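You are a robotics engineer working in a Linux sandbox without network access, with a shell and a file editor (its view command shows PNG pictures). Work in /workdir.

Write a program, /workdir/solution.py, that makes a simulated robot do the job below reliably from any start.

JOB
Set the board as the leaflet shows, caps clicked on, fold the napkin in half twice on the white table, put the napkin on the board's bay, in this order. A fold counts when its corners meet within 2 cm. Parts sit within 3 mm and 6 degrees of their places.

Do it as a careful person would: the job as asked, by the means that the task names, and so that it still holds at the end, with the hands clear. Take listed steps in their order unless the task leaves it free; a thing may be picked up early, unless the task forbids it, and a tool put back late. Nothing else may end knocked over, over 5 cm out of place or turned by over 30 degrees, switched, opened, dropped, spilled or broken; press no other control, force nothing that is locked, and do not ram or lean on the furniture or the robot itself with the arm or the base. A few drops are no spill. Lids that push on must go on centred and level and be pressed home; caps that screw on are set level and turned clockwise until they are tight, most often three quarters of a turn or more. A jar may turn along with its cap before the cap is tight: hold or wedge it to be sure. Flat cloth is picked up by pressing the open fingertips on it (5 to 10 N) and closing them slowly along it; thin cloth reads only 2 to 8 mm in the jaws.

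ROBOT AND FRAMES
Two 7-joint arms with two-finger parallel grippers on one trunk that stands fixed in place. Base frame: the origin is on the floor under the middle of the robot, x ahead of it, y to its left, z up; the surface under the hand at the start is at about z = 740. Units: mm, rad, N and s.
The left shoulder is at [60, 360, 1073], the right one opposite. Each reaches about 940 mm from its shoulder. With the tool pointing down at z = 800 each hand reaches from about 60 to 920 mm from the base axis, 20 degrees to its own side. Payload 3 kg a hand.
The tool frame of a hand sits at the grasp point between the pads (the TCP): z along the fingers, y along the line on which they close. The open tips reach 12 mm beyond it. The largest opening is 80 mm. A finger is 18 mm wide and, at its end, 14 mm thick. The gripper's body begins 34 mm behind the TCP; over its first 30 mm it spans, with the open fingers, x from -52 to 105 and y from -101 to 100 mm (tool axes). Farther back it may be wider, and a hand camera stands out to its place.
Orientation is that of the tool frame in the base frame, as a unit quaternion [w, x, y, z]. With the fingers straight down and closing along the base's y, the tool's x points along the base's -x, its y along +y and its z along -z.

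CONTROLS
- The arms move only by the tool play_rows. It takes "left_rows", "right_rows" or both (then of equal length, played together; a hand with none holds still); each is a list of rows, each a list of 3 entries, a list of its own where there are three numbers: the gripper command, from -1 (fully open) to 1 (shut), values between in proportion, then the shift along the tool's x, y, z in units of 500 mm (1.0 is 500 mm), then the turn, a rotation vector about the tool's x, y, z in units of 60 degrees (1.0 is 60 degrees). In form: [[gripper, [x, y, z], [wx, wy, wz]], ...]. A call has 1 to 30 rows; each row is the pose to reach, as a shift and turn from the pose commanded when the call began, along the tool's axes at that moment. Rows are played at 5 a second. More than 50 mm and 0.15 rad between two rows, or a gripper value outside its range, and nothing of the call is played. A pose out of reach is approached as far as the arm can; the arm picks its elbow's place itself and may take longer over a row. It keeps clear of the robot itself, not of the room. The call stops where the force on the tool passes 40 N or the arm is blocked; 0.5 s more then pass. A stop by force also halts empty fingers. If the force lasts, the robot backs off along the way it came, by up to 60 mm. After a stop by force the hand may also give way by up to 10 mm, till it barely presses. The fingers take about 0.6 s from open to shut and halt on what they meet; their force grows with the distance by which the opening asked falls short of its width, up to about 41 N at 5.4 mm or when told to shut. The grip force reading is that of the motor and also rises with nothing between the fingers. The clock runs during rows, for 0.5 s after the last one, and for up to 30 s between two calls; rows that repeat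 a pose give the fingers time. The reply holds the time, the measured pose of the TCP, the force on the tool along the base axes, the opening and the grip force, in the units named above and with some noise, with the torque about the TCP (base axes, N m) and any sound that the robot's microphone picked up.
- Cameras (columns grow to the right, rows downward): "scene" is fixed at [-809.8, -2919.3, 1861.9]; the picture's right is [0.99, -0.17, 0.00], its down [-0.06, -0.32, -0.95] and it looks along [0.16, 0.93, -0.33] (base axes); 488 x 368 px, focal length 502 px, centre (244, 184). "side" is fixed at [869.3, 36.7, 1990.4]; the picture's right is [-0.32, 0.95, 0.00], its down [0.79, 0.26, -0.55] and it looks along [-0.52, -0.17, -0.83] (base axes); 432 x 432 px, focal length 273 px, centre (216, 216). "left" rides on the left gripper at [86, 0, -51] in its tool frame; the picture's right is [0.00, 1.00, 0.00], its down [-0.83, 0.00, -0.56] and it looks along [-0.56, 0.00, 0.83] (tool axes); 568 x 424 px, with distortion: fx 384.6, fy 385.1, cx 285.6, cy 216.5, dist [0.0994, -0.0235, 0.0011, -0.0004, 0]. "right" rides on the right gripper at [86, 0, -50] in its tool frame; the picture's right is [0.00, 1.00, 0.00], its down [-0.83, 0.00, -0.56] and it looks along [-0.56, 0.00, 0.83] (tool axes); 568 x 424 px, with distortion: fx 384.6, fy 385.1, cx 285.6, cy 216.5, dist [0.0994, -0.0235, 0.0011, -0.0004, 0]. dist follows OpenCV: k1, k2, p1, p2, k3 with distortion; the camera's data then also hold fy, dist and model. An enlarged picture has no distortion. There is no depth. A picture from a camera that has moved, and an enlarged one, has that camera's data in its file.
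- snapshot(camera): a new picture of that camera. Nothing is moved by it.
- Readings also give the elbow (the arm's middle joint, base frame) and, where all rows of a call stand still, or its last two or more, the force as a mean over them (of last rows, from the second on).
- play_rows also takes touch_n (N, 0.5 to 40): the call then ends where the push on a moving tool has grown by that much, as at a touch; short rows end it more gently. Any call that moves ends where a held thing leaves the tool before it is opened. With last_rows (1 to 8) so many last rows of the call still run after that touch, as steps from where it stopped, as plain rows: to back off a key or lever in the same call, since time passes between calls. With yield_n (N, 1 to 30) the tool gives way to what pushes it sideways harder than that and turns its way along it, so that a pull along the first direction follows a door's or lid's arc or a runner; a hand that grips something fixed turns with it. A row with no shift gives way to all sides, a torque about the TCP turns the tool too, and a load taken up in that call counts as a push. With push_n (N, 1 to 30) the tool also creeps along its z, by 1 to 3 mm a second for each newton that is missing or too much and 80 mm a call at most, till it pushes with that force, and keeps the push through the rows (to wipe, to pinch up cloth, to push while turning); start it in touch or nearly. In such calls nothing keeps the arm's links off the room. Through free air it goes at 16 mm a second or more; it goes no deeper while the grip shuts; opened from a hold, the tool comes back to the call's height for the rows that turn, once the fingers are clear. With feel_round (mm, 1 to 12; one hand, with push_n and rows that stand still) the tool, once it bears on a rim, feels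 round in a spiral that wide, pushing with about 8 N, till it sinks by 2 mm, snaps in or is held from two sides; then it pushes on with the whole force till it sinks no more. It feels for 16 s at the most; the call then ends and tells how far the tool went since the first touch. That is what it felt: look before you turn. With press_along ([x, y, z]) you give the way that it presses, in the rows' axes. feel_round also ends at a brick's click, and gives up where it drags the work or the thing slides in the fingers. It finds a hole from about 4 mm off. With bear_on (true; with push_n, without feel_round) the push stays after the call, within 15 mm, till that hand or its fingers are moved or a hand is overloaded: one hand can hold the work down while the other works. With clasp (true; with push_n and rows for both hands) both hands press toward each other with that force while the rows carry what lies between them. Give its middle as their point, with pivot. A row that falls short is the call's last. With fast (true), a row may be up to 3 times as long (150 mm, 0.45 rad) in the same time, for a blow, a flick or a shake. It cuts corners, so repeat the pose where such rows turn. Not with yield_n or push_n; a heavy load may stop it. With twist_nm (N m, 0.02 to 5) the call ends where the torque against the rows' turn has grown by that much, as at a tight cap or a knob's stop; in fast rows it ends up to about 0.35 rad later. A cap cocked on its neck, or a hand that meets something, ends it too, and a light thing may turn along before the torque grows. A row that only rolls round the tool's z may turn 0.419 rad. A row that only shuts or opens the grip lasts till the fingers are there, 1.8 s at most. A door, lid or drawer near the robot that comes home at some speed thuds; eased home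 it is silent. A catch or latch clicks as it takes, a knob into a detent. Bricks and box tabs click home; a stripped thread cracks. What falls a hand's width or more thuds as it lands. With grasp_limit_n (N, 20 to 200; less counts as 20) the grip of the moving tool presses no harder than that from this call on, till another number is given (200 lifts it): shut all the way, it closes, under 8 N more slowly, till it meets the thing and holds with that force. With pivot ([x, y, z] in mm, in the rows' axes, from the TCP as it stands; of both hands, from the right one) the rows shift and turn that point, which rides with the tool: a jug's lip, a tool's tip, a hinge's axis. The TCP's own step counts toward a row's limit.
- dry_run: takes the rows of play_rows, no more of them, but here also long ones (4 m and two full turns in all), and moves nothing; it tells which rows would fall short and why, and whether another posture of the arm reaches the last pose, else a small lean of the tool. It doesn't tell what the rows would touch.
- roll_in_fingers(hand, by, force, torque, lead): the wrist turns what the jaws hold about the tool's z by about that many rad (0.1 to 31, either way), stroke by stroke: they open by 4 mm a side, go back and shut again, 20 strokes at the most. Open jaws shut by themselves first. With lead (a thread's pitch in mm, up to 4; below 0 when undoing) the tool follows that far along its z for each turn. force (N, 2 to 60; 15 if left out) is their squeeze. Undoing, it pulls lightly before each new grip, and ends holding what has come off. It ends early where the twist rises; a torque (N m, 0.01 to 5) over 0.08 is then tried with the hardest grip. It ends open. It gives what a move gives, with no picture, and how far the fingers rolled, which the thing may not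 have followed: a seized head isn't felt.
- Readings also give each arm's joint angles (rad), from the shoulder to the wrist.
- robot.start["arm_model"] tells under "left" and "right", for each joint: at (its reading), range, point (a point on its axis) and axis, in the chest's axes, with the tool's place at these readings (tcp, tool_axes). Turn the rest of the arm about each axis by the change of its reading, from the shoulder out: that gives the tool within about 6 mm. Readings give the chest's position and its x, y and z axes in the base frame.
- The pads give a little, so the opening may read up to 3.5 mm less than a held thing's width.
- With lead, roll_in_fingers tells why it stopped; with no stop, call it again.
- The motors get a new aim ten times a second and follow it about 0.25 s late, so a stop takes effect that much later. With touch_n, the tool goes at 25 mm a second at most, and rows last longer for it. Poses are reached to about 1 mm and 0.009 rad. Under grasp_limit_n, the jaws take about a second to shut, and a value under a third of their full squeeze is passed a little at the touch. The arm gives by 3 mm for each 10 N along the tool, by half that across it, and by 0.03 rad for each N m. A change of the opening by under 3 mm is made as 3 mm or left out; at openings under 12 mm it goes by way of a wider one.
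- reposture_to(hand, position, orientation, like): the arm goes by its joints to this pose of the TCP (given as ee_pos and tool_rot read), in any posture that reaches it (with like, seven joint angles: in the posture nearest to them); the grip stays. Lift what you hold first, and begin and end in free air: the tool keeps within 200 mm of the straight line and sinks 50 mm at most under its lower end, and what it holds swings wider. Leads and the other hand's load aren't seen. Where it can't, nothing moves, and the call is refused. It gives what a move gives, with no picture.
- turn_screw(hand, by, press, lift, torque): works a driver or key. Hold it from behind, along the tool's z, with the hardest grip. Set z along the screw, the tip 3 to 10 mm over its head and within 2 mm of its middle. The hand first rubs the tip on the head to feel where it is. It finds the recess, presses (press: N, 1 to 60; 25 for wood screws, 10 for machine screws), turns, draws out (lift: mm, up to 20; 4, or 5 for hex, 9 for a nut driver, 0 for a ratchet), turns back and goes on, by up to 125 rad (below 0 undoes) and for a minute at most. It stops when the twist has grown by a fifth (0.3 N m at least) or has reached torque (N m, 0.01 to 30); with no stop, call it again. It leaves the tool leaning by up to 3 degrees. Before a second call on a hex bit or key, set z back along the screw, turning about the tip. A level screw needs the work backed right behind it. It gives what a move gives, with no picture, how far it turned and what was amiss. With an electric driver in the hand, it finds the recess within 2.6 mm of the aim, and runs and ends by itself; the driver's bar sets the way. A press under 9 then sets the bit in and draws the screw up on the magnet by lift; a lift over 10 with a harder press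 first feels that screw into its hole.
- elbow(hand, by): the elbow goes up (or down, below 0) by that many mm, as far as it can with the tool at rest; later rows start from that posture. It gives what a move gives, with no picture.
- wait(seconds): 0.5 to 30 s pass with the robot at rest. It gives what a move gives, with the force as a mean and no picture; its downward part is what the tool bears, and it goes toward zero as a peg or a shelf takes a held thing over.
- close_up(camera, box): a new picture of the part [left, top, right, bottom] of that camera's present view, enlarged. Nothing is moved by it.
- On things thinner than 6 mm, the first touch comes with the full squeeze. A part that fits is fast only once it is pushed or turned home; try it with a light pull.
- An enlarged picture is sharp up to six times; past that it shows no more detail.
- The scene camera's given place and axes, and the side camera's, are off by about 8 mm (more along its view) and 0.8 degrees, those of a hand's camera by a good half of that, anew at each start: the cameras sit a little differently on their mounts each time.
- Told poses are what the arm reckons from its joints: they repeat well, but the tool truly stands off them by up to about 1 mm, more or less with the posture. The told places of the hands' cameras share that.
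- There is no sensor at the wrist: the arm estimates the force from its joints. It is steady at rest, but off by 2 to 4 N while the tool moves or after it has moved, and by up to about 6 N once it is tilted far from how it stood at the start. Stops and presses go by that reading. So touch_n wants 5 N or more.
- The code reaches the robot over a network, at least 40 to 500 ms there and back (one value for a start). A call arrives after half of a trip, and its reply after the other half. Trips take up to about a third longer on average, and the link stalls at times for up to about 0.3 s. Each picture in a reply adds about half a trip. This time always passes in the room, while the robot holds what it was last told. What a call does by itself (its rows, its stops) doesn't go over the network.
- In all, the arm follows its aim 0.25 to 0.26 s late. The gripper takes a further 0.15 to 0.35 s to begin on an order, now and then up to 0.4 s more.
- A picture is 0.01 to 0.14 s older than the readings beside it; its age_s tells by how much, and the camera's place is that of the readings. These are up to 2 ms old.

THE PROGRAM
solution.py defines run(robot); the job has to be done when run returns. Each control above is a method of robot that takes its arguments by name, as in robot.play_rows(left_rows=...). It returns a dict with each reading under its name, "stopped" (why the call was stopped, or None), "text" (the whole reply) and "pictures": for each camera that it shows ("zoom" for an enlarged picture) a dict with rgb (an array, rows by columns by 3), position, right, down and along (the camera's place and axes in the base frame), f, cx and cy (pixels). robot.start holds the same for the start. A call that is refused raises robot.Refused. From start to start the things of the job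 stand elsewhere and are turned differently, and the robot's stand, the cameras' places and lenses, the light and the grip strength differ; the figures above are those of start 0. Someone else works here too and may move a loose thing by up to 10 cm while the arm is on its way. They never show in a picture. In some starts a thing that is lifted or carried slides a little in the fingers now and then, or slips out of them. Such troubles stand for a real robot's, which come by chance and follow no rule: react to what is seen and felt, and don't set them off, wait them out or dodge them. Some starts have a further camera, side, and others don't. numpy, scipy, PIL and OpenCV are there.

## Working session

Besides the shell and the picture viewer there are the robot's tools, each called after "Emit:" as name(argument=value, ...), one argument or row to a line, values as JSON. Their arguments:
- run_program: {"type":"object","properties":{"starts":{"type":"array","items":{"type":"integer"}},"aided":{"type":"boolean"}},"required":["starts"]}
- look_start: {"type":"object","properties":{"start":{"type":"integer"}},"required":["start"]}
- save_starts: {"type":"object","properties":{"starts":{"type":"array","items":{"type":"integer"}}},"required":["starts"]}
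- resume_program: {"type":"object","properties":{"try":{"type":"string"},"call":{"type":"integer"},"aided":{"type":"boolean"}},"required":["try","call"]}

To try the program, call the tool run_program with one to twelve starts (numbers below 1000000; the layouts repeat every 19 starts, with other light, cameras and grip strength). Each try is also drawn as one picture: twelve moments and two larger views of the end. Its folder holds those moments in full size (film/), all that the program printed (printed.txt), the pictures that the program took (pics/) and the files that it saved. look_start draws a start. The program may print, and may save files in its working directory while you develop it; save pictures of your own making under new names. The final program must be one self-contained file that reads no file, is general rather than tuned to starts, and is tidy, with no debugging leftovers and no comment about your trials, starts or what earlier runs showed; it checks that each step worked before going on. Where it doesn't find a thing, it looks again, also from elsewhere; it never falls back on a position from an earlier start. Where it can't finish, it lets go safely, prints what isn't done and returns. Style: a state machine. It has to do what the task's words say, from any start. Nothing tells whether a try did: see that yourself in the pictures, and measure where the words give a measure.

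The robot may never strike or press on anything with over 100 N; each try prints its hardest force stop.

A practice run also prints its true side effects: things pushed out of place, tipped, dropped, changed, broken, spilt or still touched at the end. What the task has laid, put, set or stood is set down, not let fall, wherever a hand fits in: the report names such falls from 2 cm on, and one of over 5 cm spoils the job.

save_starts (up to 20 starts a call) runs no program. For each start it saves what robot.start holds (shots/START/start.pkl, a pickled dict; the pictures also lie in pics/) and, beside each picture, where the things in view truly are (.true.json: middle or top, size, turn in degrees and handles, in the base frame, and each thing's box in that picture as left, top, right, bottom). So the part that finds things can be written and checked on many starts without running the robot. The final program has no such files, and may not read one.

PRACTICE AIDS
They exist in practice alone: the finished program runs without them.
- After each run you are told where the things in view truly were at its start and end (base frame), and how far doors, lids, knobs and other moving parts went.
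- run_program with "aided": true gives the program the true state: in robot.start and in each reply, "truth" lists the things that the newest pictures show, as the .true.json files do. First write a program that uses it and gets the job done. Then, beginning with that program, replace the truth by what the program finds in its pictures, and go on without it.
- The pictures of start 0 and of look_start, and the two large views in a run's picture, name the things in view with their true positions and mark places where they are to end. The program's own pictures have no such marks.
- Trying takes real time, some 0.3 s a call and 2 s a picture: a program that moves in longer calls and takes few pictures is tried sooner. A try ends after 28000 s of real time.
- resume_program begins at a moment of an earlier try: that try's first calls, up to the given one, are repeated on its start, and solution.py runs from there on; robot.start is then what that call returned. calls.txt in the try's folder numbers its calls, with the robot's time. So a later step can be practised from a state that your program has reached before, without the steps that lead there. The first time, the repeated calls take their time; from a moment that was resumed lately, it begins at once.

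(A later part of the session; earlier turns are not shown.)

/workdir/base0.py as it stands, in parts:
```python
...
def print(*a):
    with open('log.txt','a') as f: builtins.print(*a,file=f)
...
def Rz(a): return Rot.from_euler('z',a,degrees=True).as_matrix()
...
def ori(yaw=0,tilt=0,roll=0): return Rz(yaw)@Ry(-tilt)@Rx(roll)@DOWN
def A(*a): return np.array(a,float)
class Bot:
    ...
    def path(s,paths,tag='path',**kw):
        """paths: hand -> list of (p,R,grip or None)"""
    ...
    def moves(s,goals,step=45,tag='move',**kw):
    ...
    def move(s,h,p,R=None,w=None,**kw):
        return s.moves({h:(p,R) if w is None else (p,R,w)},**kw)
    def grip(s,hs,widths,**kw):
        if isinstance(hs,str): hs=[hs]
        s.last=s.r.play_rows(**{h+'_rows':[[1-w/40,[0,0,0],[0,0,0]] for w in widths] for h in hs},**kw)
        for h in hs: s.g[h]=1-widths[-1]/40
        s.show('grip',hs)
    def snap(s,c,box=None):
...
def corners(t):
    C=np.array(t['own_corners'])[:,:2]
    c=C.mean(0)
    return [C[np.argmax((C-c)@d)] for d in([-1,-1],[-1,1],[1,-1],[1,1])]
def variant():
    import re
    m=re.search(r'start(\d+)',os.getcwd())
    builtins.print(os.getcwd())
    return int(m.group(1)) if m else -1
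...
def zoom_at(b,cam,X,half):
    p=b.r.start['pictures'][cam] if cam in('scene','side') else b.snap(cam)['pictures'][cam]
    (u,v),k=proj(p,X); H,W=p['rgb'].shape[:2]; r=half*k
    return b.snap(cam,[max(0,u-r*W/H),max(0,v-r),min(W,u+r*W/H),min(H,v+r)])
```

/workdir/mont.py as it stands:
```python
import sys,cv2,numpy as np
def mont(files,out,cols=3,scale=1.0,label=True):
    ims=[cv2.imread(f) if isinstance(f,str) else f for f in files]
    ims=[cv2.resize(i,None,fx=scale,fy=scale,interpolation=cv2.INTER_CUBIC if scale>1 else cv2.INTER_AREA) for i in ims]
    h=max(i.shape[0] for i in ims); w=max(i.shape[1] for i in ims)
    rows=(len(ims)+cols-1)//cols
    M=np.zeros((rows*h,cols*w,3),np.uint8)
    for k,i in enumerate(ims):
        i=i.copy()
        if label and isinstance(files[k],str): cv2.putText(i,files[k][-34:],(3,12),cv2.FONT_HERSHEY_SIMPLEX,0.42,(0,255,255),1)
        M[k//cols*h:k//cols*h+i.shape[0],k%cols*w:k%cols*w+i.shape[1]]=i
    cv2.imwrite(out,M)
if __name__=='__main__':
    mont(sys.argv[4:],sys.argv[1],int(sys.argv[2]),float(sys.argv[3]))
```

```bash
cd /workdir; for s in 25 44 63; do echo == $s; grep -E "^grip|snap|stopped|>" runs/006_start$s/log.txt | cut -c1-200 ; done;  python3 mont.py v/a.png 4 0.75 $(ls runs/006_start25/pics/*.png | grep -v 000_ )
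```

```text
== 25
grip t=6.9 real=16 None right p=[509.2, -17.4, 753.4] F=[-1.9, -0.1, 8.5] w=60.0 gf=0.3 left p=[526.1, 214.1, 753.6] F=[1.6, 0.3, 9.7] w=60.0 gf=0.1
grip t=12.0 real=39 None right p=[509.3, -16.4, 753.3] F=[-0.7, -0.3, 10.5] w=2.1 gf=33.2 left p=[527.7, 213.7, 753.4] F=[1.0, -2.5, 11.8] w=2.1 gf=22.4
   snap 1 left [[422, 238, 741], [401, -21, 742], [618, -41, 741], [635, 219, 741]] 757.0 0.86
   snap 2 scene [[509, 231, 748], [507, -29, 746], [516, -28, 745], [527, 227, 752]] 876.0 0.1
   snap 3 left [[603, 225, 741], [584, -35, 741], [590, -35, 741], [600, 225, 742]] 761.0 0.5
grip t=24.0 real=92 None right p=[475.0, -14.0, 758.1] F=[1.4, 1.4, -0.3] w=80.0 gf=0.1 left p=[490.8, 217.6, 758.0] F=[2.6, -1.7, 0.8] w=80.0 gf=0.1
   snap 4 left [[604, 224, 741], [584, -35, 741], [590, -35, 741], [600, 224, 742]] 757.0 0.53
grip t=33.7 real=111 None left p=[523.6, 100.7, 753.8] F=[0.4, 1.7, 9.5] w=69.9 gf=0.1
grip t=38.7 real=135 None left p=[524.1, 99.6, 753.9] F=[1.4, -2.8, 8.0] w=7.6 gf=18.9
   snap 5 left [[598, 208, 741], [584, -13, 741], [593, -1, 741], [594, 200, 743]] 773.0 0.41
   snap 6 scene [[540, 141, 741], [562, 76, 741], [588, 64, 760], [542, 129, 745]] 886.0 0.13
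   snap 7 left [[542, 37, 741], [539, 35, 741], [607, 37, 741], [532, 54, 741]] 782.0 0.28
grip t=55.4 real=210 None left p=[525.9, 130.2, 760.7] F=[1.9, -2.7, 0.0] w=80.0 gf=0.1
   snap 8 left [[542, 36, 741], [539, 35, 741], [609, 31, 741], [532, 53, 741]] 783.0 0.31
grip t=63.1 real=229 None left p=[527.5, 129.2, 754.1] F=[-0.4, 0.1, 8.8] w=55.0 gf=0.0
grip t=71.9 real=278 None left p=[527.9, 129.3, 754.6] F=[1.4, -0.2, 7.0] w=6.7 gf=4.3
   snap 9 left [[540, 27, 741], [550, 36, 741], [609, 49, 741], [539, 69, 740]] 777.0 0.27
   snap 10 scene [[554, 134, 757], [573, 144, 762], [608, 118, 792], [546, 141, 788]] 898.0 0.1
     > left hand out of reach, approached as far as the arm can: row 24 (row 24: the arm would meet the other arm; short by 16.0 mm and 0.0 rad)
== 44
grip t=6.6 real=13 None right p=[510.5, -0.5, 753.5] F=[-1.3, -0.7, 10.3] w=70.0 gf=0.1 left p=[525.4, 198.0, 753.6] F=[-1.0, 0.8, 10.7] w=69.9 gf=0.1
grip t=17.4 real=57 None right p=[511.2, -0.0, 753.7] F=[0.4, -0.9, 10.8] w=7.8 gf=4.7 left p=[524.7, 197.1, 753.6] F=[0.4, -0.2, 7.4] w=2.5 gf=9.0
   snap 1 left [[433, 239, 741], [406, -20, 742], [608, -40, 741], [626, 219, 741]] 763.0 0.81
   snap 2 scene [[511, 250, 774], [466, 1, 741], [509, -30, 756], [548, 217, 750]] 876.0 0.17
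   snap 3 left [[582, 243, 741], [560, -5, 741], [569, -43, 744], [606, 212, 741]] 766.0 0.48
grip t=28.9 real=110 None right p=[480.8, 1.6, 758.5] F=[-0.6, -0.1, 2.1] w=80.0 gf=0.0 left p=[495.9, 201.1, 758.1] F=[0.0, 1.6, 0.9] w=80.0 gf=0.1
   snap 4 left [[587, 240, 741], [560, -5, 741], [570, -45, 746], [610, 209, 741]] 759.0 0.54
grip t=38.4 real=127 None left p=[518.2, 104.6, 753.8] F=[-1.9, -2.0, 10.0] w=59.8 gf=0.0
grip t=41.7 real=142 None left p=[518.5, 104.8, 753.9] F=[0.4, -0.5, 9.1] w=1.9 gf=29.9
   snap 5 left [[563, 236, 741], [560, -2, 741], [567, -26, 749], [587, 201, 741]] 763.0 0.45
   snap 6 scene [[464, 186, 741], [577, 69, 741], [587, 82, 741], [531, 160, 761]] 878.0 0.21
   snap 7 left [[418, 87, 741], [556, 60, 741], [583, 14, 741], [529, 112, 740]] 776.0 0.32
grip t=53.4 real=202 None left p=[520.6, 140.2, 761.5] F=[-0.9, 0.5, 1.2] w=80.0 gf=0.1
   snap 8 left [[410, 63, 741], [554, 58, 741], [590, -7, 741], [526, 99, 742]] 775.0 0.34
grip t=61.1 real=226 None left p=[520.3, 133.4, 754.0] F=[-0.3, 0.9, 7.6] w=54.8 gf=0.0
grip t=64.5 real=243 None left p=[521.0, 131.8, 754.2] F=[0.7, 0.1, 8.1] w=1.9 gf=41.9
   snap 9 left [[410, 57, 741], [557, 79, 740], [601, 35, 741], [528, 119, 740]] 771.0 0.3
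   snap 10 scene [[404, 131, 741], [525, 123, 742], [578, 164, 756], [540, 174, 791]] 890.0 0.21
     > left hand out of reach, approached as far as the arm can: row 24 (row 24: the arm would meet the other arm; short by 15.0 mm and 0.0 rad)
== 63
grip t=7.4 real=16 None right p=[510.1, -11.4, 753.3] F=[0.1, 0.0, 8.1] w=60.1 gf=0.6 left p=[526.4, 207.7, 753.4] F=[-4.7, 0.1, 9.2] w=60.1 gf=0.0
grip t=11.9 real=38 None right p=[511.2, -10.1, 754.9] F=[3.4, 1.7, 7.4] w=2.2 gf=9.0 left p=[527.2, 206.8, 753.5] F=[-0.9, -1.2, 6.2] w=2.1 gf=21.5
   snap 1 left [[420, 238, 741], [399, -21, 742], [604, -45, 741], [636, 213, 741]] 761.0 0.85
   snap 2 scene [[530, 229, 748], [512, -30, 747], [537, -44, 784], [530, 212, 751]] 880.0 0.11
   snap 3 left [[604, 223, 741], [583, -37, 741], [563, -49, 741], [599, 206, 742]] 764.0 0.48
grip t=24.6 real=94 None right p=[474.1, -9.3, 757.8] F=[2.1, 2.0, 0.1] w=79.9 gf=0.1 left p=[490.0, 210.4, 757.7] F=[1.4, 0.0, -1.3] w=79.9 gf=0.0
   snap 4 left [[596, 229, 741], [614, -30, 741], [602, -41, 741], [593, 214, 742]] 756.0 0.53
     > left hand out of reach, approached as far as the arm can: row 8 (row 8: joint 7 at its end (1 is at the shoulder); short by 0.0 mm and 0.122 rad)
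     > left hand out of reach, approached as far as the arm can: row 1 (row 1: joint 7 at its end (1 is at the shoulder); short by 6.0 mm and 0.052 rad)
     > left hand out of reach, approached as far as the arm can: row 1 (row 1: joint 7 at its end (1 is at the shoulder); short by 7.0 mm and 0.035 rad)
     > left hand out of reach, approached as far as the arm can: row 8 (row 8: joint 7 at its end (1 is at the shoulder); short by 3.0 mm and 0.035 rad)
```

```bash
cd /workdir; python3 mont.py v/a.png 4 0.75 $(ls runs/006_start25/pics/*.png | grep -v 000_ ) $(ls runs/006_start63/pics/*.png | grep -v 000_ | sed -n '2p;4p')
```

```text
(no output)
```

View /workdir/v/a.png

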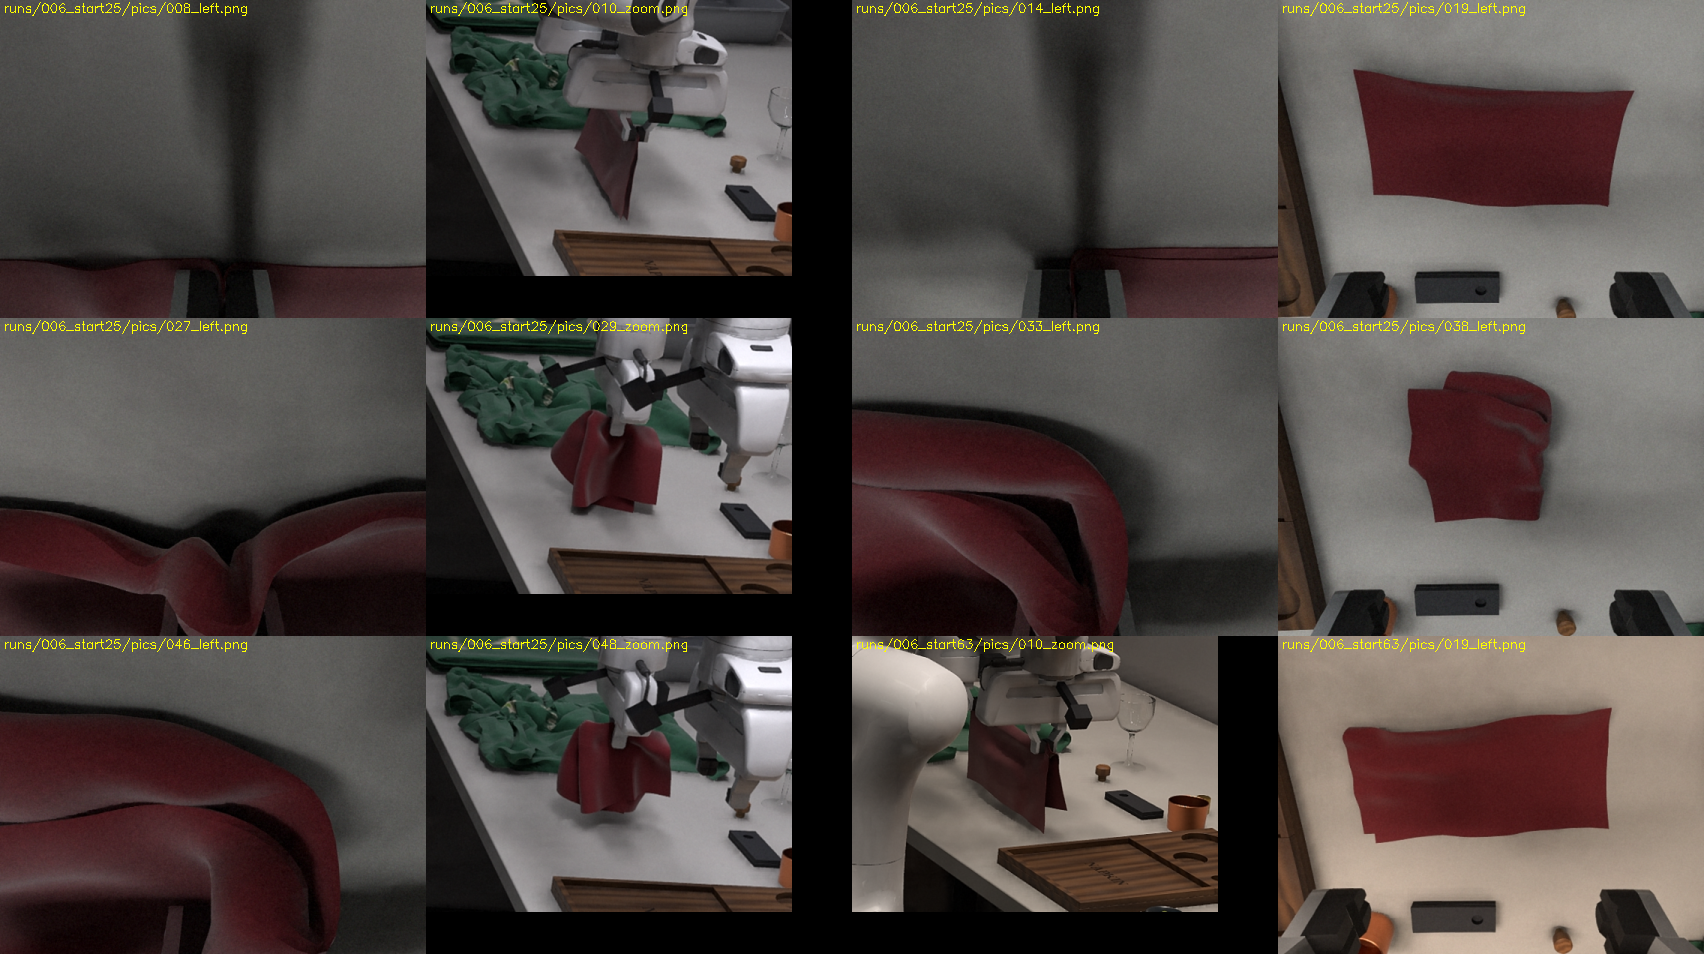

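```bash
cd /workdir
sed -n 15,22p runs/006_start25/calls.txt
cat base0.py > solution.py; cat >> solution.py <<'EOF'
def run(robot):
    b=Bot(robot)
    b.snap('left')
    a,c=A(587,-35),A(602,224)
    ey=(c-a)/np.linalg.norm(c-a); ex=A(ey[1],-ey[0]); yaw=np.degrees(np.arctan2(ex[1],ex[0]))
    b.move('left',[450,420,1000],ori(0))
    h='right'
    b.move(h,[560,0,900],ori(90)); b.move(h,[560,50,880],ori(180+yaw))
    R=ori(180+yaw,-12)
    for s,ins,w,f in[(130,14,50,9),(130,14,50,16),(70,14,58,12),(190,14,45,22),(130,14,56,6)]:
        g=a+ey*s-ex*ins
        print('TRIAL',s,ins,w,f)
        b.move(h,[*g,775],R,w)
        b.move(h,[*g,755],R,w,step=8)
        b.grip(h,[w]*4,push_n=f)
        b.snap(h)
        b.grip(h,list(np.linspace(w,12,7))+[0],push_n=f)
        b.grip(h,[0,0])
        b.snap(h)
        b.grip(h,[14,26,38,w+4],push_n=5)
        b.move(h,[*g,790],R,step=12)
        b.snap(h)
EOF
```

```text
15 28.6 s snapshot
16 30.1 s play_rows
17 31.4 s play_rows
18 32.4 s play_rows
19 33.7 s play_rows
20 38.7 s play_rows
21 38.9 s snapshot
22 41.6 s play_rows
```

Emit:
resume_program(
  try="runs/006_start25",
  call=19,
  aided=true,
)

```text
start 25: the program ran to its end; ended at 120 s after 54 calls; force stops 0; side effects: none; picture: runs/007_start25/film.png
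truly, at the start (base frame, mm): small martini glass middle [814.0, 233.0, 796.0], turned 113.0 degrees; copper cup middle [731.0, -47.0, 761.0], turned 79.0 degrees; olive dish middle [473.0, -387.0, 753.0], turned 62.0 degrees; vermouth atomiser middle [561.0, -405.0, 778.0], turned 94.0 degrees; small carafe middle [713.0, -374.0, 784.0], turned -126.0 degrees; carafe stopper middle [737.0, 184.0, 752.0], turned 158.0 degrees; atomiser cap middle [798.0, 13.0, 752.0], turned -44.0 degrees; napkin middle [521.0, 95.0, 740.0], its own corners [[396.0, 239.0, 741.0], [377.0, -20.0, 742.0], [639.0, -42.0, 741.0], [658.0, 217.0, 741.0]], 100% lying open; white table top [725.0, 360.0, 740.0], turned 90.0 degrees; board's bay top [500.0, -210.0, 753.0], turned -90.0 degrees; small holder middle [710.0, 54.0, 746.0], turned -90.0 degrees; martini board middle [565.0, -210.0, 751.0], turned -90.0 degrees; lemon bitters bottle middle [575.0, -545.0, 792.0], turned 12.0 degrees; plum bitters bottle middle [657.0, -545.0, 792.0], turned 12.0 degrees; orange dasher middle [514.0, -570.0, 772.0], turned 90.0 degrees; orange bitters bottle middle [740.0, -545.0, 792.0], turned 0.0 degrees
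truly, at the end (base frame, mm): small martini glass middle [814.0, 233.0, 796.0], turned 113.0 degrees; copper cup middle [731.0, -47.0, 761.0], turned 79.0 degrees; olive dish middle [473.0, -387.0, 753.0], turned 62.0 degrees; vermouth atomiser middle [561.0, -405.0, 778.0], turned 94.0 degrees; small carafe middle [713.0, -374.0, 784.0], turned -126.0 degrees; napkin middle [543.0, 100.0, 742.0], its own corners [[615.0, 226.0, 741.0], [589.0, -30.0, 741.0], [592.0, -30.0, 742.0], [618.0, 215.0, 743.0]], 51% lying open; white table top [725.0, 360.0, 740.0], turned 90.0 degrees; board's bay top [500.0, -210.0, 753.0], turned -90.0 degrees; small holder middle [710.0, 54.0, 746.0], turned -90.0 degrees; green t-shirt middle [554.0, 551.0, 753.0], its own corners (two of the hem, then the upper outer ends) [[749.0, 326.0, 742.0], [749.0, 746.0, 741.0], [429.0, 805.0, 752.0], [444.0, 318.0, 776.0]], the middle of its top edge [417.0, 561.0, 743.0], 45% lying open; martini board middle [565.0, -210.0, 751.0], turned -90.0 degrees
```

```bash
cd /workdir; r=$(ls -d runs/007*); echo $r; grep -E "TRIAL|^grip|snap|stopped|>" $r/log.txt | cut -c1-200 ;  python3 mont.py v/a.png 5 0.65 $(ls $r/pics/*right.png | grep -v 000_ | awk 'NR%3==2') $(ls $r/pics/*right.png | grep -v 000_ | awk 'NR%3==0')
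```

```text
runs/007_start25
   snap 1 left [[604, 224, 741], [584, -35, 741], [590, -35, 741], [600, 224, 742]] 757.0 0.53
TRIAL 130 14 50 9
grip t=48.0 real=24 None right p=[581.5, 95.2, 755.2] F=[-1.7, -0.7, 8.8] w=49.9 gf=0.1
   snap 2 right [[603, 226, 741], [584, -33, 741], [589, -33, 742], [600, 226, 742]] 757.0 0.54
grip t=51.2 real=34 None right p=[582.1, 95.6, 755.1] F=[-0.1, -0.6, 9.4] w=6.9 gf=18.7
grip t=52.2 real=39 None right p=[582.1, 95.6, 755.1] F=[0.1, -0.5, 9.0] w=6.9 gf=18.3
   snap 3 right [[620, 202, 741], [604, -7, 741], [609, -5, 742], [617, 200, 742]] 763.0 0.46
grip t=54.9 real=50 None right p=[581.4, 96.2, 755.2] F=[1.5, 1.4, 5.2] w=53.8 gf=0.0
   snap 4 right [[607, 224, 741], [585, -33, 741], [590, -33, 741], [604, 224, 742]] 757.0 0.53
TRIAL 130 14 50 16
grip t=60.4 real=65 None right p=[582.9, 96.7, 755.3] F=[-2.7, -3.8, 14.9] w=50.4 gf=0.3
   snap 5 right [[607, 226, 741], [587, -32, 741], [592, -31, 742], [605, 226, 742]] 757.0 0.53
grip t=63.9 real=81 None right p=[583.9, 97.1, 755.3] F=[1.9, -0.8, 14.4] w=3.7 gf=32.3
grip t=64.9 real=84 None right p=[583.9, 97.1, 755.3] F=[2.0, -0.7, 14.4] w=3.7 gf=33.0
   snap 6 right [[620, 204, 741], [603, -6, 741], [608, -6, 742], [618, 202, 742]] 764.0 0.47
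grip t=67.6 real=91 None right p=[582.0, 97.3, 755.3] F=[1.2, 1.0, 5.3] w=53.6 gf=0.0
   snap 7 right [[612, 220, 741], [583, -35, 741], [587, -36, 742], [609, 219, 742]] 757.0 0.53
TRIAL 70 14 58 12
grip t=72.8 real=105 None right p=[578.6, 36.5, 755.1] F=[-2.2, -1.5, 12.4] w=58.0 gf=0.0
   snap 8 right [[612, 220, 741], [584, -35, 741], [589, -35, 742], [609, 219, 742]] 757.0 0.53
grip t=81.1 real=141 None right p=[579.3, 36.9, 755.2] F=[0.1, -1.0, 12.0] w=4.6 gf=5.1
grip t=82.1 real=144 None right p=[579.3, 36.9, 755.2] F=[0.2, -1.0, 12.1] w=4.6 gf=5.3
   snap 9 right [[624, 193, 741], [589, -7, 741], [589, -8, 742], [624, 189, 742]] 763.0 0.44
grip t=84.4 real=155 None right p=[578.3, 36.1, 755.3] F=[0.3, -0.1, 5.3] w=61.4 gf=0.1
   snap 10 right [[614, 219, 741], [585, -32, 741], [588, -36, 742], [614, 215, 742]] 757.0 0.52
TRIAL 190 14 45 22
grip t=90.1 real=171 None right p=[587.1, 157.8, 754.9] F=[-3.9, -2.4, 21.8] w=45.1 gf=0.1
   snap 11 right [[618, 221, 741], [585, -32, 741], [587, -37, 742], [618, 217, 742]] 756.0 0.52
grip t=97.9 real=207 None right p=[588.2, 157.4, 755.2] F=[-0.5, -3.4, 22.2] w=3.9 gf=6.0
grip t=99.0 real=213 None right p=[588.2, 157.4, 755.2] F=[-0.4, -3.4, 22.3] w=3.9 gf=6.5
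   snap 12 right [[618, 197, 741], [601, -13, 741], [604, -17, 742], [613, 201, 742]] 763.0 0.46
grip t=100.9 real=223 None right p=[585.4, 157.2, 755.2] F=[1.7, 1.7, 4.5] w=48.3 gf=0.1
   snap 13 right [[615, 220, 741], [597, -16, 741], [600, -19, 742], [617, 211, 743]] 757.0 0.5
TRIAL 130 14 56 6
grip t=106.6 real=239 None right p=[582.0, 96.8, 755.2] F=[-0.2, -1.8, 5.4] w=55.9 gf=0.1
   snap 14 right [[615, 220, 741], [593, -25, 741], [596, -28, 742], [617, 213, 743]] 756.0 0.5
grip t=110.2 real=255 None right p=[582.4, 96.4, 755.5] F=[1.8, -1.6, 7.2] w=10.6 gf=30.6
grip t=111.3 real=261 None right p=[582.4, 96.4, 755.5] F=[1.7, -1.5, 7.1] w=10.6 gf=30.1
   snap 15 right [[627, 197, 741], [607, -2, 741], [611, -1, 741], [630, 184, 742]] 765.0 0.44
grip t=118.5 real=290 None right p=[581.9, 97.9, 755.2] F=[1.7, 1.1, 5.2] w=60.0 gf=0.0
   snap 16 right [[615, 226, 741], [589, -30, 741], [592, -30, 742], [618, 215, 743]] 757.0 0.51
```

View /workdir/v/a.png

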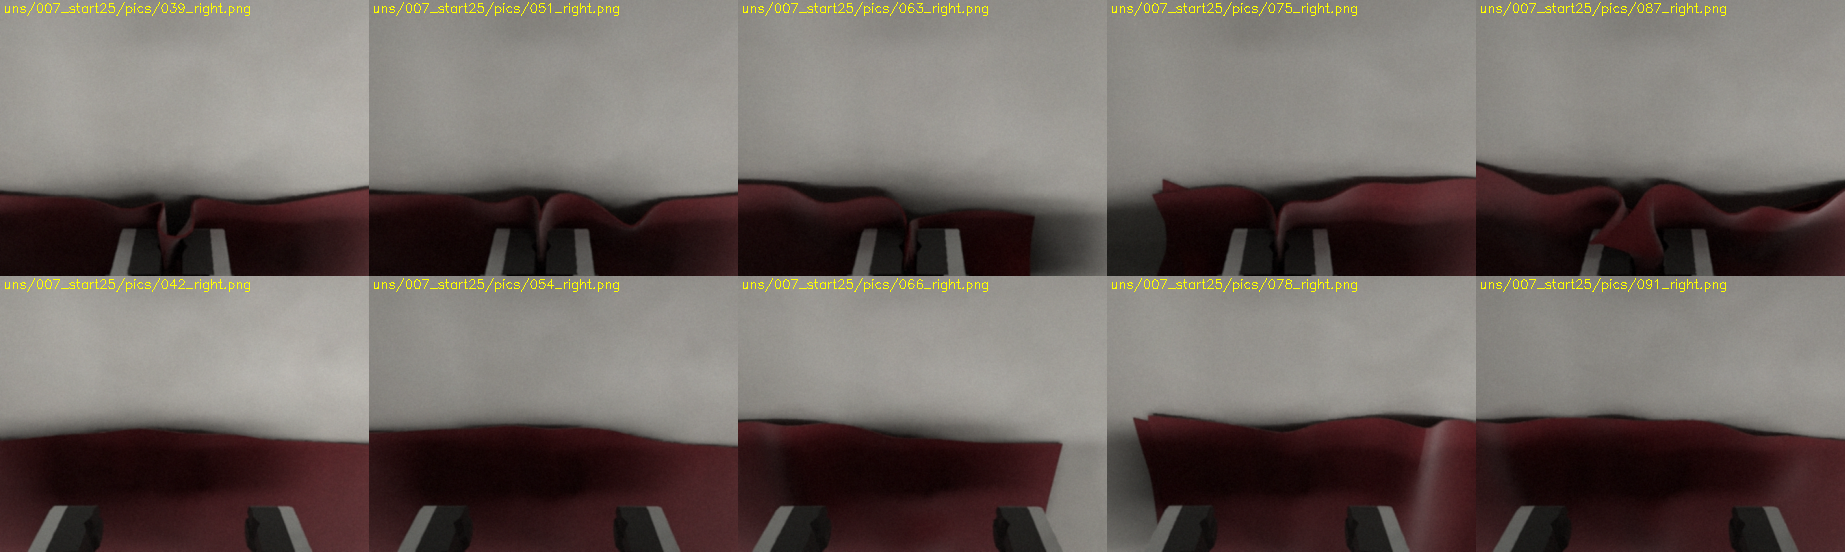

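```bash
cd /workdir
python3 - <<'EOF'
s=open('base0.py').read()
s=s.replace("def run(","def run(")
s+='''
def pinch(b,G,R,w,z,f,mode=0):
    H=list(G)
    b.moves({h:([*G[h],800],R[h],w) for h in H})
    b.moves({h:([*G[h],z+6],R[h],w) for h in H},step=20)
    b.moves({h:([*G[h],z],R[h],w) for h in H},step=3)
    b.grip(H,[w]*4,push_n=f)
    if mode==0: b.grip(H,list(np.linspace(w,14,6))+[0],push_n=f)
    else: b.grip(H,[0,0],push_n=f,grasp_limit_n=40)
    for h in H: b.snap(h)
def overview(b,c,h='left'):
    if h=='left': b.moves({'left':([c[0]+10,c[1],960],ori(0,-15),80),'right':([480,c[1]-400,1000],ori(0),80)})
    else: b.moves({'right':([c[0]+10,c[1],960],ori(0,-15),80),'left':([480,c[1]+400,1000],ori(0),80)})
    b.snap(h)
    return np.array(b.truth['napkin']['own_corners'])[:,:2]
def pair(c,yaw,half,tilt):
    u=Rz(yaw)[:2,1]
    return {'right':c-u*half,'left':c+u*half},{'right':ori(yaw+90,tilt),'left':ori(yaw-90,tilt)}
def swing(b,c0,yaw0,c1,yaw1,half,tilt,z0,z1,n):
    P={'right':[],'left':[]}
    for t in np.linspace(0,1,n+1)[1:]:
        G,R=pair(c0+(c1-c0)*t,yaw0+(yaw1-yaw0)*t,half,tilt)
        for h in P: P[h].append(([*G[h],z0+(z1-z0)*t],R[h],None))
    b.path(P)
'''
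open('base0.py','w').write(s)
EOF
cat base0.py > solution.py; cat >> solution.py <<'EOF'
def run(robot):
    b=Bot(robot)
    T={t['name']:t for t in robot.start['truth']}
    v=variant()//19
    nr,nl,fr,fl=corners(T['napkin'])
    ex=(fr+fl-nr-nl); ex/=np.linalg.norm(ex); yaw=np.degrees(np.arctan2(ex[1],ex[0]))
    c=(nr+nl+fr+fl)/4
    B=np.array(T['martini board']['centre'][:2])
    w,f,mode,w2,f2,ins,tilt={1:(52,10,0,50,14,14,-12),2:(52,10,1,50,14,14,-12),3:(56,14,1,50,18,12,-15)}[v]
    half=130-14
    G,R=pair(c,yaw,half,0)
    pinch(b,G,R,w,753,f,mode)
    hang=131-w/2; top=752+hang+22
    swing(b,c,yaw,c,yaw,half,0,753,top,11)
    end=B+A(-40,300+45); st=end-A(0,1.35*hang)
    swing(b,c,yaw,st,90,half,0,top,top,20)
    swing(b,st,90,end,90,half,0,top,758,18)
    H=['right','left']
    b.grip(H,[30,80,80])
    swing(b,end,90,end,90,half,0,758,850,4)
    swing(b,end,90,end-A(0,45),0,half+30,0,850,900,14)
    C=overview(b,end-A(0,45))
    m=C.mean(0)+A(0,63)
    far=C[np.argsort(C[:,0])[2:]].mean(0); near=C[np.argsort(C[:,0])[:2]].mean(0)
    yaw=np.degrees(np.arctan2(*(far-near)[::-1]))
    half=63-ins
    G,R=pair(m,yaw,half+60,tilt); b.moves({h:([*G[h],850],R[h],w2) for h in H})
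    G,R=pair(m,yaw,half,tilt)
    pinch(b,G,R,w2,755,f2,mode)
    hang=131-w2/2; top=752+hang+22
    swing(b,m,yaw,m,yaw,half,tilt,755,top,11)
    zoom_at(b,'scene',[*m,820],150)
    end=m-A(45,0); st=end+A(1.35*hang,0)
    swing(b,m,yaw,st,0,half,tilt,top,top,8)
    swing(b,st,0,end,0,half,tilt,top,762,18)
    b.snap('left')
    b.grip(H,[30,80,80])
    swing(b,end,0,end,0,half,tilt,762,850,4)
    overview(b,m)
EOF
```

```text
(no output)
```

Emit:
run_program(
  starts=[25,44,63],
  aided=true,
)

```text
start 25: the program crashed; ended at 51 s after 24 calls; force stops 0; side effects: none; picture: runs/008_start25/film.png
truly, at the start (base frame, mm): small martini glass middle [814.0, 233.0, 796.0], turned 113.0 degrees; copper cup middle [731.0, -47.0, 761.0], turned 79.0 degrees; olive dish middle [473.0, -387.0, 753.0], turned 62.0 degrees; vermouth atomiser middle [561.0, -405.0, 778.0], turned 94.0 degrees; small carafe middle [713.0, -374.0, 784.0], turned -126.0 degrees; carafe stopper middle [737.0, 184.0, 752.0], turned 158.0 degrees; atomiser cap middle [798.0, 13.0, 752.0], turned -44.0 degrees; napkin middle [521.0, 95.0, 740.0], its own corners [[396.0, 239.0, 741.0], [377.0, -20.0, 742.0], [639.0, -42.0, 741.0], [658.0, 217.0, 741.0]], 100% lying open; white table top [725.0, 360.0, 740.0], turned 90.0 degrees; board's bay top [500.0, -210.0, 753.0], turned -90.0 degrees; small holder middle [710.0, 54.0, 746.0], turned -90.0 degrees; martini board middle [565.0, -210.0, 751.0], turned -90.0 degrees; lemon bitters bottle middle [575.0, -545.0, 792.0], turned 12.0 degrees; plum bitters bottle middle [657.0, -545.0, 792.0], turned 12.0 degrees; orange dasher middle [514.0, -570.0, 772.0], turned 90.0 degrees; orange bitters bottle middle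 [740.0, -545.0, 792.0], turned 0.0 degrees
truly, at the end (base frame, mm): small martini glass middle [814.0, 233.0, 796.0], turned 113.0 degrees; copper cup middle [731.0, -47.0, 761.0], turned 79.0 degrees; olive dish middle [473.0, -387.0, 753.0], turned 62.0 degrees; vermouth atomiser middle [561.0, -405.0, 778.0], turned 94.0 degrees; small carafe middle [713.0, -374.0, 784.0], turned -126.0 degrees; napkin middle [527.0, 86.0, 741.0], its own corners [[395.0, 20.0, 742.0], [654.0, 22.0, 743.0], [655.0, 32.0, 741.0], [396.0, 28.0, 741.0]], 54% lying open; board's bay top [500.0, -210.0, 753.0], turned -90.0 degrees; small holder middle [710.0, 54.0, 746.0], turned -90.0 degrees; martini board middle [565.0, -210.0, 751.0], turned -90.0 degrees; green t-shirt middle [554.0, 551.0, 753.0], its own corners (two of the hem, then the upper outer ends) [[749.0, 326.0, 742.0], [749.0, 746.0, 741.0], [429.0, 805.0, 752.0], [444.0, 318.0, 776.0]], the middle of its top edge [417.0, 561.0, 743.0], 45% lying open
/workdir/runs/008_start25
Traceback (most recent call last):
  File "solution.py", line 136, in run
    swing(b,m,yaw,m,yaw,half,tilt,755,top,11)
    ~~~~~^^^^^^^^^^^^^^^^^^^^^^^^^^^^^^^^^^^^
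  File "solution.py", line 105, in swing
    b.path(P)
    ~~~~~~^^^
  File "solution.py", line 36, in path
    s.last=s.r.play_rows(**args,**kw)
           ~~~~~~~~~~~~~^^^^^^^^^^^^^
Refused: row 1 steps farther than a row can; nothing moved

start 44: the program crashed; ended at 45 s after 24 calls; force stops 0; side effects: none; picture: runs/008_start44/film.png
truly, at the start (base frame, mm): small martini glass middle [814.0, 233.0, 796.0], turned 113.0 degrees; copper cup middle [731.0, -47.0, 761.0], turned 79.0 degrees; olive dish middle [473.0, -387.0, 753.0], turned 62.0 degrees; vermouth atomiser middle [561.0, -405.0, 778.0], turned 94.0 degrees; small carafe middle [713.0, -374.0, 784.0], turned -126.0 degrees; carafe stopper middle [737.0, 184.0, 752.0], turned 158.0 degrees; atomiser cap middle [798.0, 13.0, 752.0], turned -44.0 degrees; napkin middle [521.0, 95.0, 740.0], its own corners [[396.0, 239.0, 741.0], [377.0, -20.0, 742.0], [639.0, -42.0, 741.0], [658.0, 217.0, 741.0]], 100% lying open; white table top [725.0, 360.0, 740.0], turned 90.0 degrees; board's bay top [500.0, -210.0, 753.0], turned -90.0 degrees; martini board middle [565.0, -210.0, 751.0], turned -90.0 degrees; lemon bitters bottle middle [575.0, -545.0, 792.0], turned 12.0 degrees; small holder middle [710.0, 54.0, 746.0], turned -90.0 degrees; plum bitters bottle middle [657.0, -545.0, 792.0], turned 12.0 degrees; orange bitters bottle middle [740.0, -545.0, 792.0], turned 0.0 degrees; dasher holder middle [488.0, -695.0, 747.0], turned -90.0 degrees
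truly, at the end (base frame, mm): small martini glass middle [814.0, 233.0, 796.0], turned 113.0 degrees; copper cup middle [731.0, -47.0, 761.0], turned 79.0 degrees; olive dish middle [473.0, -387.0, 753.0], turned 62.0 degrees; vermouth atomiser middle [561.0, -405.0, 778.0], turned 94.0 degrees; small carafe middle [713.0, -374.0, 784.0], turned -126.0 degrees; napkin middle [528.0, 85.0, 741.0], its own corners [[395.0, 22.0, 741.0], [656.0, 20.0, 743.0], [653.0, 24.0, 741.0], [395.0, 29.0, 741.0]], 53% lying open; white table top [725.0, 360.0, 740.0], turned 90.0 degrees; board's bay top [500.0, -210.0, 753.0], turned -90.0 degrees; small holder middle [710.0, 54.0, 746.0], turned -90.0 degrees; martini board middle [565.0, -210.0, 751.0], turned -90.0 degrees; green t-shirt middle [554.0, 551.0, 753.0], its own corners (two of the hem, then the upper outer ends) [[749.0, 326.0, 742.0], [749.0, 746.0, 741.0], [429.0, 805.0, 752.0], [444.0, 318.0, 776.0]], the middle of its top edge [417.0, 561.0, 743.0], 45% lying open
/workdir/runs/008_start44
Traceback (most recent call last):
  File "solution.py", line 136, in run
    swing(b,m,yaw,m,yaw,half,tilt,755,top,11)
    ~~~~~^^^^^^^^^^^^^^^^^^^^^^^^^^^^^^^^^^^^
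  File "solution.py", line 105, in swing
    b.path(P)
    ~~~~~~^^^
  File "solution.py", line 36, in path
    s.last=s.r.play_rows(**args,**kw)
           ~~~~~~~~~~~~~^^^^^^^^^^^^^
Refused: row 1 steps farther than a row can; nothing moved

start 63: the program crashed; ended at 48 s after 24 calls; force stops 0; side effects: none; picture: runs/008_start63/film.png
truly, at the start (base frame, mm): small martini glass middle [814.0, 234.0, 796.0], turned 113.0 degrees; copper cup middle [731.0, -46.0, 761.0], turned 79.0 degrees; olive dish middle [473.0, -387.0, 753.0], turned 62.0 degrees; vermouth atomiser middle [561.0, -405.0, 778.0], turned 94.0 degrees; small carafe middle [714.0, -374.0, 784.0], turned -126.0 degrees; carafe stopper middle [737.0, 184.0, 752.0], turned 158.0 degrees; atomiser cap middle [798.0, 13.0, 752.0], turned -44.0 degrees; napkin middle [521.0, 96.0, 740.0], its own corners [[396.0, 239.0, 741.0], [377.0, -20.0, 742.0], [639.0, -42.0, 741.0], [658.0, 217.0, 741.0]], 100% lying open; white table top [725.0, 360.0, 740.0], turned 90.0 degrees; board's bay top [500.0, -210.0, 753.0], turned -90.0 degrees; small holder middle [710.0, 54.0, 746.0], turned -90.0 degrees; martini board middle [565.0, -210.0, 751.0], turned -90.0 degrees; lemon bitters bottle middle [575.0, -545.0, 792.0], turned 12.0 degrees; plum bitters bottle middle [657.0, -545.0, 792.0], turned 12.0 degrees
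truly, at the end (base frame, mm): small martini glass middle [814.0, 234.0, 796.0], turned 113.0 degrees; copper cup middle [731.0, -46.0, 761.0], turned 79.0 degrees; olive dish middle [473.0, -387.0, 753.0], turned 62.0 degrees; vermouth atomiser middle [561.0, -405.0, 778.0], turned 94.0 degrees; small carafe middle [714.0, -374.0, 784.0], turned -126.0 degrees; napkin middle [528.0, 86.0, 741.0], its own corners [[396.0, 22.0, 741.0], [657.0, 22.0, 743.0], [652.0, 27.0, 741.0], [396.0, 30.0, 741.0]], 54% lying open; white table top [725.0, 360.0, 740.0], turned 90.0 degrees; board's bay top [500.0, -210.0, 753.0], turned -90.0 degrees; martini board middle [565.0, -210.0, 751.0], turned -90.0 degrees; small holder middle [710.0, 54.0, 746.0], turned -90.0 degrees; green t-shirt middle [554.0, 551.0, 753.0], its own corners (two of the hem, then the upper outer ends) [[748.0, 326.0, 742.0], [749.0, 747.0, 741.0], [429.0, 805.0, 752.0], [444.0, 318.0, 776.0]], the middle of its top edge [417.0, 562.0, 743.0], 45% lying open; leaflet middle [946.0, -193.0, 873.0], turned -94.0 degrees
/workdir/runs/008_start63
Traceback (most recent call last):
  File "solution.py", line 136, in run
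    swing(b,m,yaw,m,yaw,half,tilt,755,top,11)
    ~~~~~^^^^^^^^^^^^^^^^^^^^^^^^^^^^^^^^^^^^
  File "solution.py", line 105, in swing
    b.path(P)
    ~~~~~~^^^
  File "solution.py", line 36, in path
    s.last=s.r.play_rows(**args,**kw)
           ~~~~~~~~~~~~~^^^^^^^^^^^^^
Refused: row 1 steps farther than a row can; nothing moved
```

```bash
cd /workdir; for s in 25 44 63; do echo == $s; grep -E "^grip|snap|stopped|>" runs/008_start$s/log.txt | grep -v "w=[5-8][0-9]\." | cut -c1-200 ; done;  python3 mont.py v/a.png 5 0.65 $(for s in 25 44 63; do ls runs/008_start$s/pics/*.png | grep -v 000_ | sed -n '3,6p;8p'; done)
```

```text
== 25
grip t=15.8 real=46 None right p=[508.5, -16.3, 753.3] F=[0.2, 1.0, 10.0] w=4.4 gf=4.0 left p=[528.3, 213.6, 753.2] F=[-0.5, 1.5, 17.0] w=2.1 gf=32.9
   snap 1 right [[421, 239, 741], [399, -21, 742], [616, -41, 741], [636, 218, 741]] 756.0 0.88
   snap 2 left [[421, 239, 741], [399, -21, 742], [616, -41, 741], [636, 218, 741]] 756.0 0.88
   snap 3 left [[395, 20, 742], [654, 22, 743], [655, 32, 741], [396, 28, 741]] 755.0 0.54
move t=44.0 real=126 stopped in row 2 (left hand): the arm was blocked (arm near the other arm); the commanded pose is now the measured one right p=[526.3, -21.5, 848.1] F=[2.0, 1.9, -1.4] w=49.9 gf=0
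     > left hand out of reach, approached as far as the arm can: row 1 (row 1: the arm would meet the other arm; short by 11.0 mm and 0.0 rad)
     > right hand out of reach, approached as far as the arm can: row 1 (row 1: the arm would meet the other arm; short by 11.0 mm and 0.0 rad)
     > left hand out of reach, approached as far as the arm can: row 2 (row 2: the arm would meet the other arm; short by 11.0 mm and 0.0 rad)
     > right hand out of reach, approached as far as the arm can: row 2 (row 2: the arm would meet the other arm; short by 9.0 mm and 0.0 rad)
move t=46.0 real=130 stopped in row 2 (left hand): the arm was blocked (arm near the other arm); the commanded pose is now the measured one right p=[525.5, -5.8, 827.3] F=[-0.2, 0.1, -0.6] w=49.9 gf=0
grip t=47.4 real=133 None right p=[525.9, -10.2, 804.4] F=[0.3, 0.9, -0.3] w=49.9 gf=0.0 left p=[523.5, 186.6, 809.9] F=[1.5, -1.2, 0.6] w=49.7 gf=0.0
grip t=49.9 real=136 None right p=[525.1, -14.8, 785.7] F=[0.5, 0.8, 0.1] w=0.0 gf=25.7 left p=[523.7, 190.3, 792.8] F=[0.7, -1.8, 0.5] w=0.0 gf=25.6
   snap 4 right [[395, 20, 742], [654, 22, 743], [655, 32, 741], [396, 28, 741]] 755.0 0.54
   snap 5 left [[395, 20, 742], [654, 22, 743], [655, 32, 741], [396, 28, 741]] 755.0 0.54
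== 44
grip t=12.9 real=40 None right p=[508.9, -16.4, 753.7] F=[0.2, 0.3, 9.7] w=1.9 gf=42.2 left p=[528.6, 213.2, 753.9] F=[2.6, 3.0, 9.7] w=2.2 gf=7.6
   snap 1 right [[420, 237, 741], [401, -23, 742], [617, -41, 741], [634, 218, 741]] 756.0 0.87
   snap 2 left [[420, 237, 741], [401, -23, 742], [617, -41, 741], [634, 218, 741]] 756.0 0.87
   snap 3 left [[395, 22, 741], [656, 20, 743], [653, 24, 741], [395, 29, 741]] 754.0 0.53
move t=39.2 real=117 stopped in row 2 (left hand): the arm was blocked (arm near the other arm); the commanded pose is now the measured one right p=[523.6, -22.1, 846.4] F=[0.8, -1.4, -0.3] w=49.9 gf=
     > left hand out of reach, approached as far as the arm can: row 1 (row 1: the arm would meet the other arm; short by 11.0 mm and 0.0 rad)
     > right hand out of reach, approached as far as the arm can: row 1 (row 1: the arm would meet the other arm; short by 11.0 mm and 0.0 rad)
     > left hand out of reach, approached as far as the arm can: row 2 (row 2: the arm would meet the other arm; short by 13.0 mm and 0.0 rad)
     > right hand out of reach, approached as far as the arm can: row 2 (row 2: the arm would meet the other arm; short by 9.0 mm and 0.0 rad)
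move t=41.4 real=121 stopped in row 3 (left hand): the arm was blocked (hand on the other arm); the commanded pose is now the measured one right p=[523.8, -4.2, 823.6] F=[0.1, -0.8, 1.3] w=49.9 gf=0.0
     > the left wrist leant on something, up to 5 N
grip t=42.8 real=123 None right p=[523.5, -7.7, 808.9] F=[-1.3, -0.6, 1.2] w=49.9 gf=0.1 left p=[527.1, 184.6, 809.2] F=[-0.3, -1.0, 0.6] w=49.6 gf=0.0
grip t=44.5 real=125 None right p=[524.0, -9.4, 801.6] F=[-1.1, -0.5, 1.0] w=0.0 gf=32.4 left p=[526.5, 186.5, 800.8] F=[0.6, 0.6, 1.0] w=0.0 gf=32.3
   snap 4 right [[395, 22, 741], [656, 20, 743], [653, 24, 741], [395, 29, 741]] 754.0 0.53
   snap 5 left [[395, 22, 741], [656, 20, 743], [653, 24, 741], [395, 29, 741]] 754.0 0.53
== 63
grip t=13.3 real=40 None right p=[509.3, -15.6, 753.4] F=[1.7, -1.2, 14.5] w=2.2 gf=10.8 left p=[528.6, 213.6, 753.2] F=[-1.5, -2.0, 14.4] w=2.4 gf=8.8
   snap 1 right [[423, 238, 741], [403, -21, 742], [617, -41, 741], [636, 218, 741]] 757.0 0.87
   snap 2 left [[423, 238, 741], [403, -21, 742], [617, -41, 741], [636, 218, 741]] 757.0 0.87
   snap 3 left [[396, 22, 741], [657, 22, 743], [652, 27, 741], [396, 30, 741]] 754.0 0.54
     > left hand out of reach, approached as far as the arm can: row 1 (row 1: the arm would meet the other arm; short by 38.0 mm and 0.0 rad)
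     > right hand out of reach, approached as far as the arm can: row 1 (row 1: the arm would meet the other arm; short by 29.0 mm and 0.0 rad)
     > left hand out of reach, approached as far as the arm can: row 1 (row 1: the arm would meet the other arm; short by 10.0 mm and 0.0 rad)
     > right hand out of reach, approached as far as the arm can: row 1 (row 1: the arm would meet the other arm; short by 9.0 mm and 0.0 rad)
grip t=46.8 real=126 None right p=[524.6, -22.3, 815.2] F=[1.0, -2.2, 0.8] w=0.0 gf=23.2 left p=[526.7, 208.3, 808.8] F=[-1.1, -1.1, 0.0] w=0.0 gf=23.9
   snap 4 right [[396, 22, 741], [657, 22, 743], [652, 27, 741], [396, 30, 741]] 754.0 0.54
   snap 5 left [[396, 22, 741], [657, 22, 743], [652, 27, 741], [396, 30, 741]] 754.0 0.54
```

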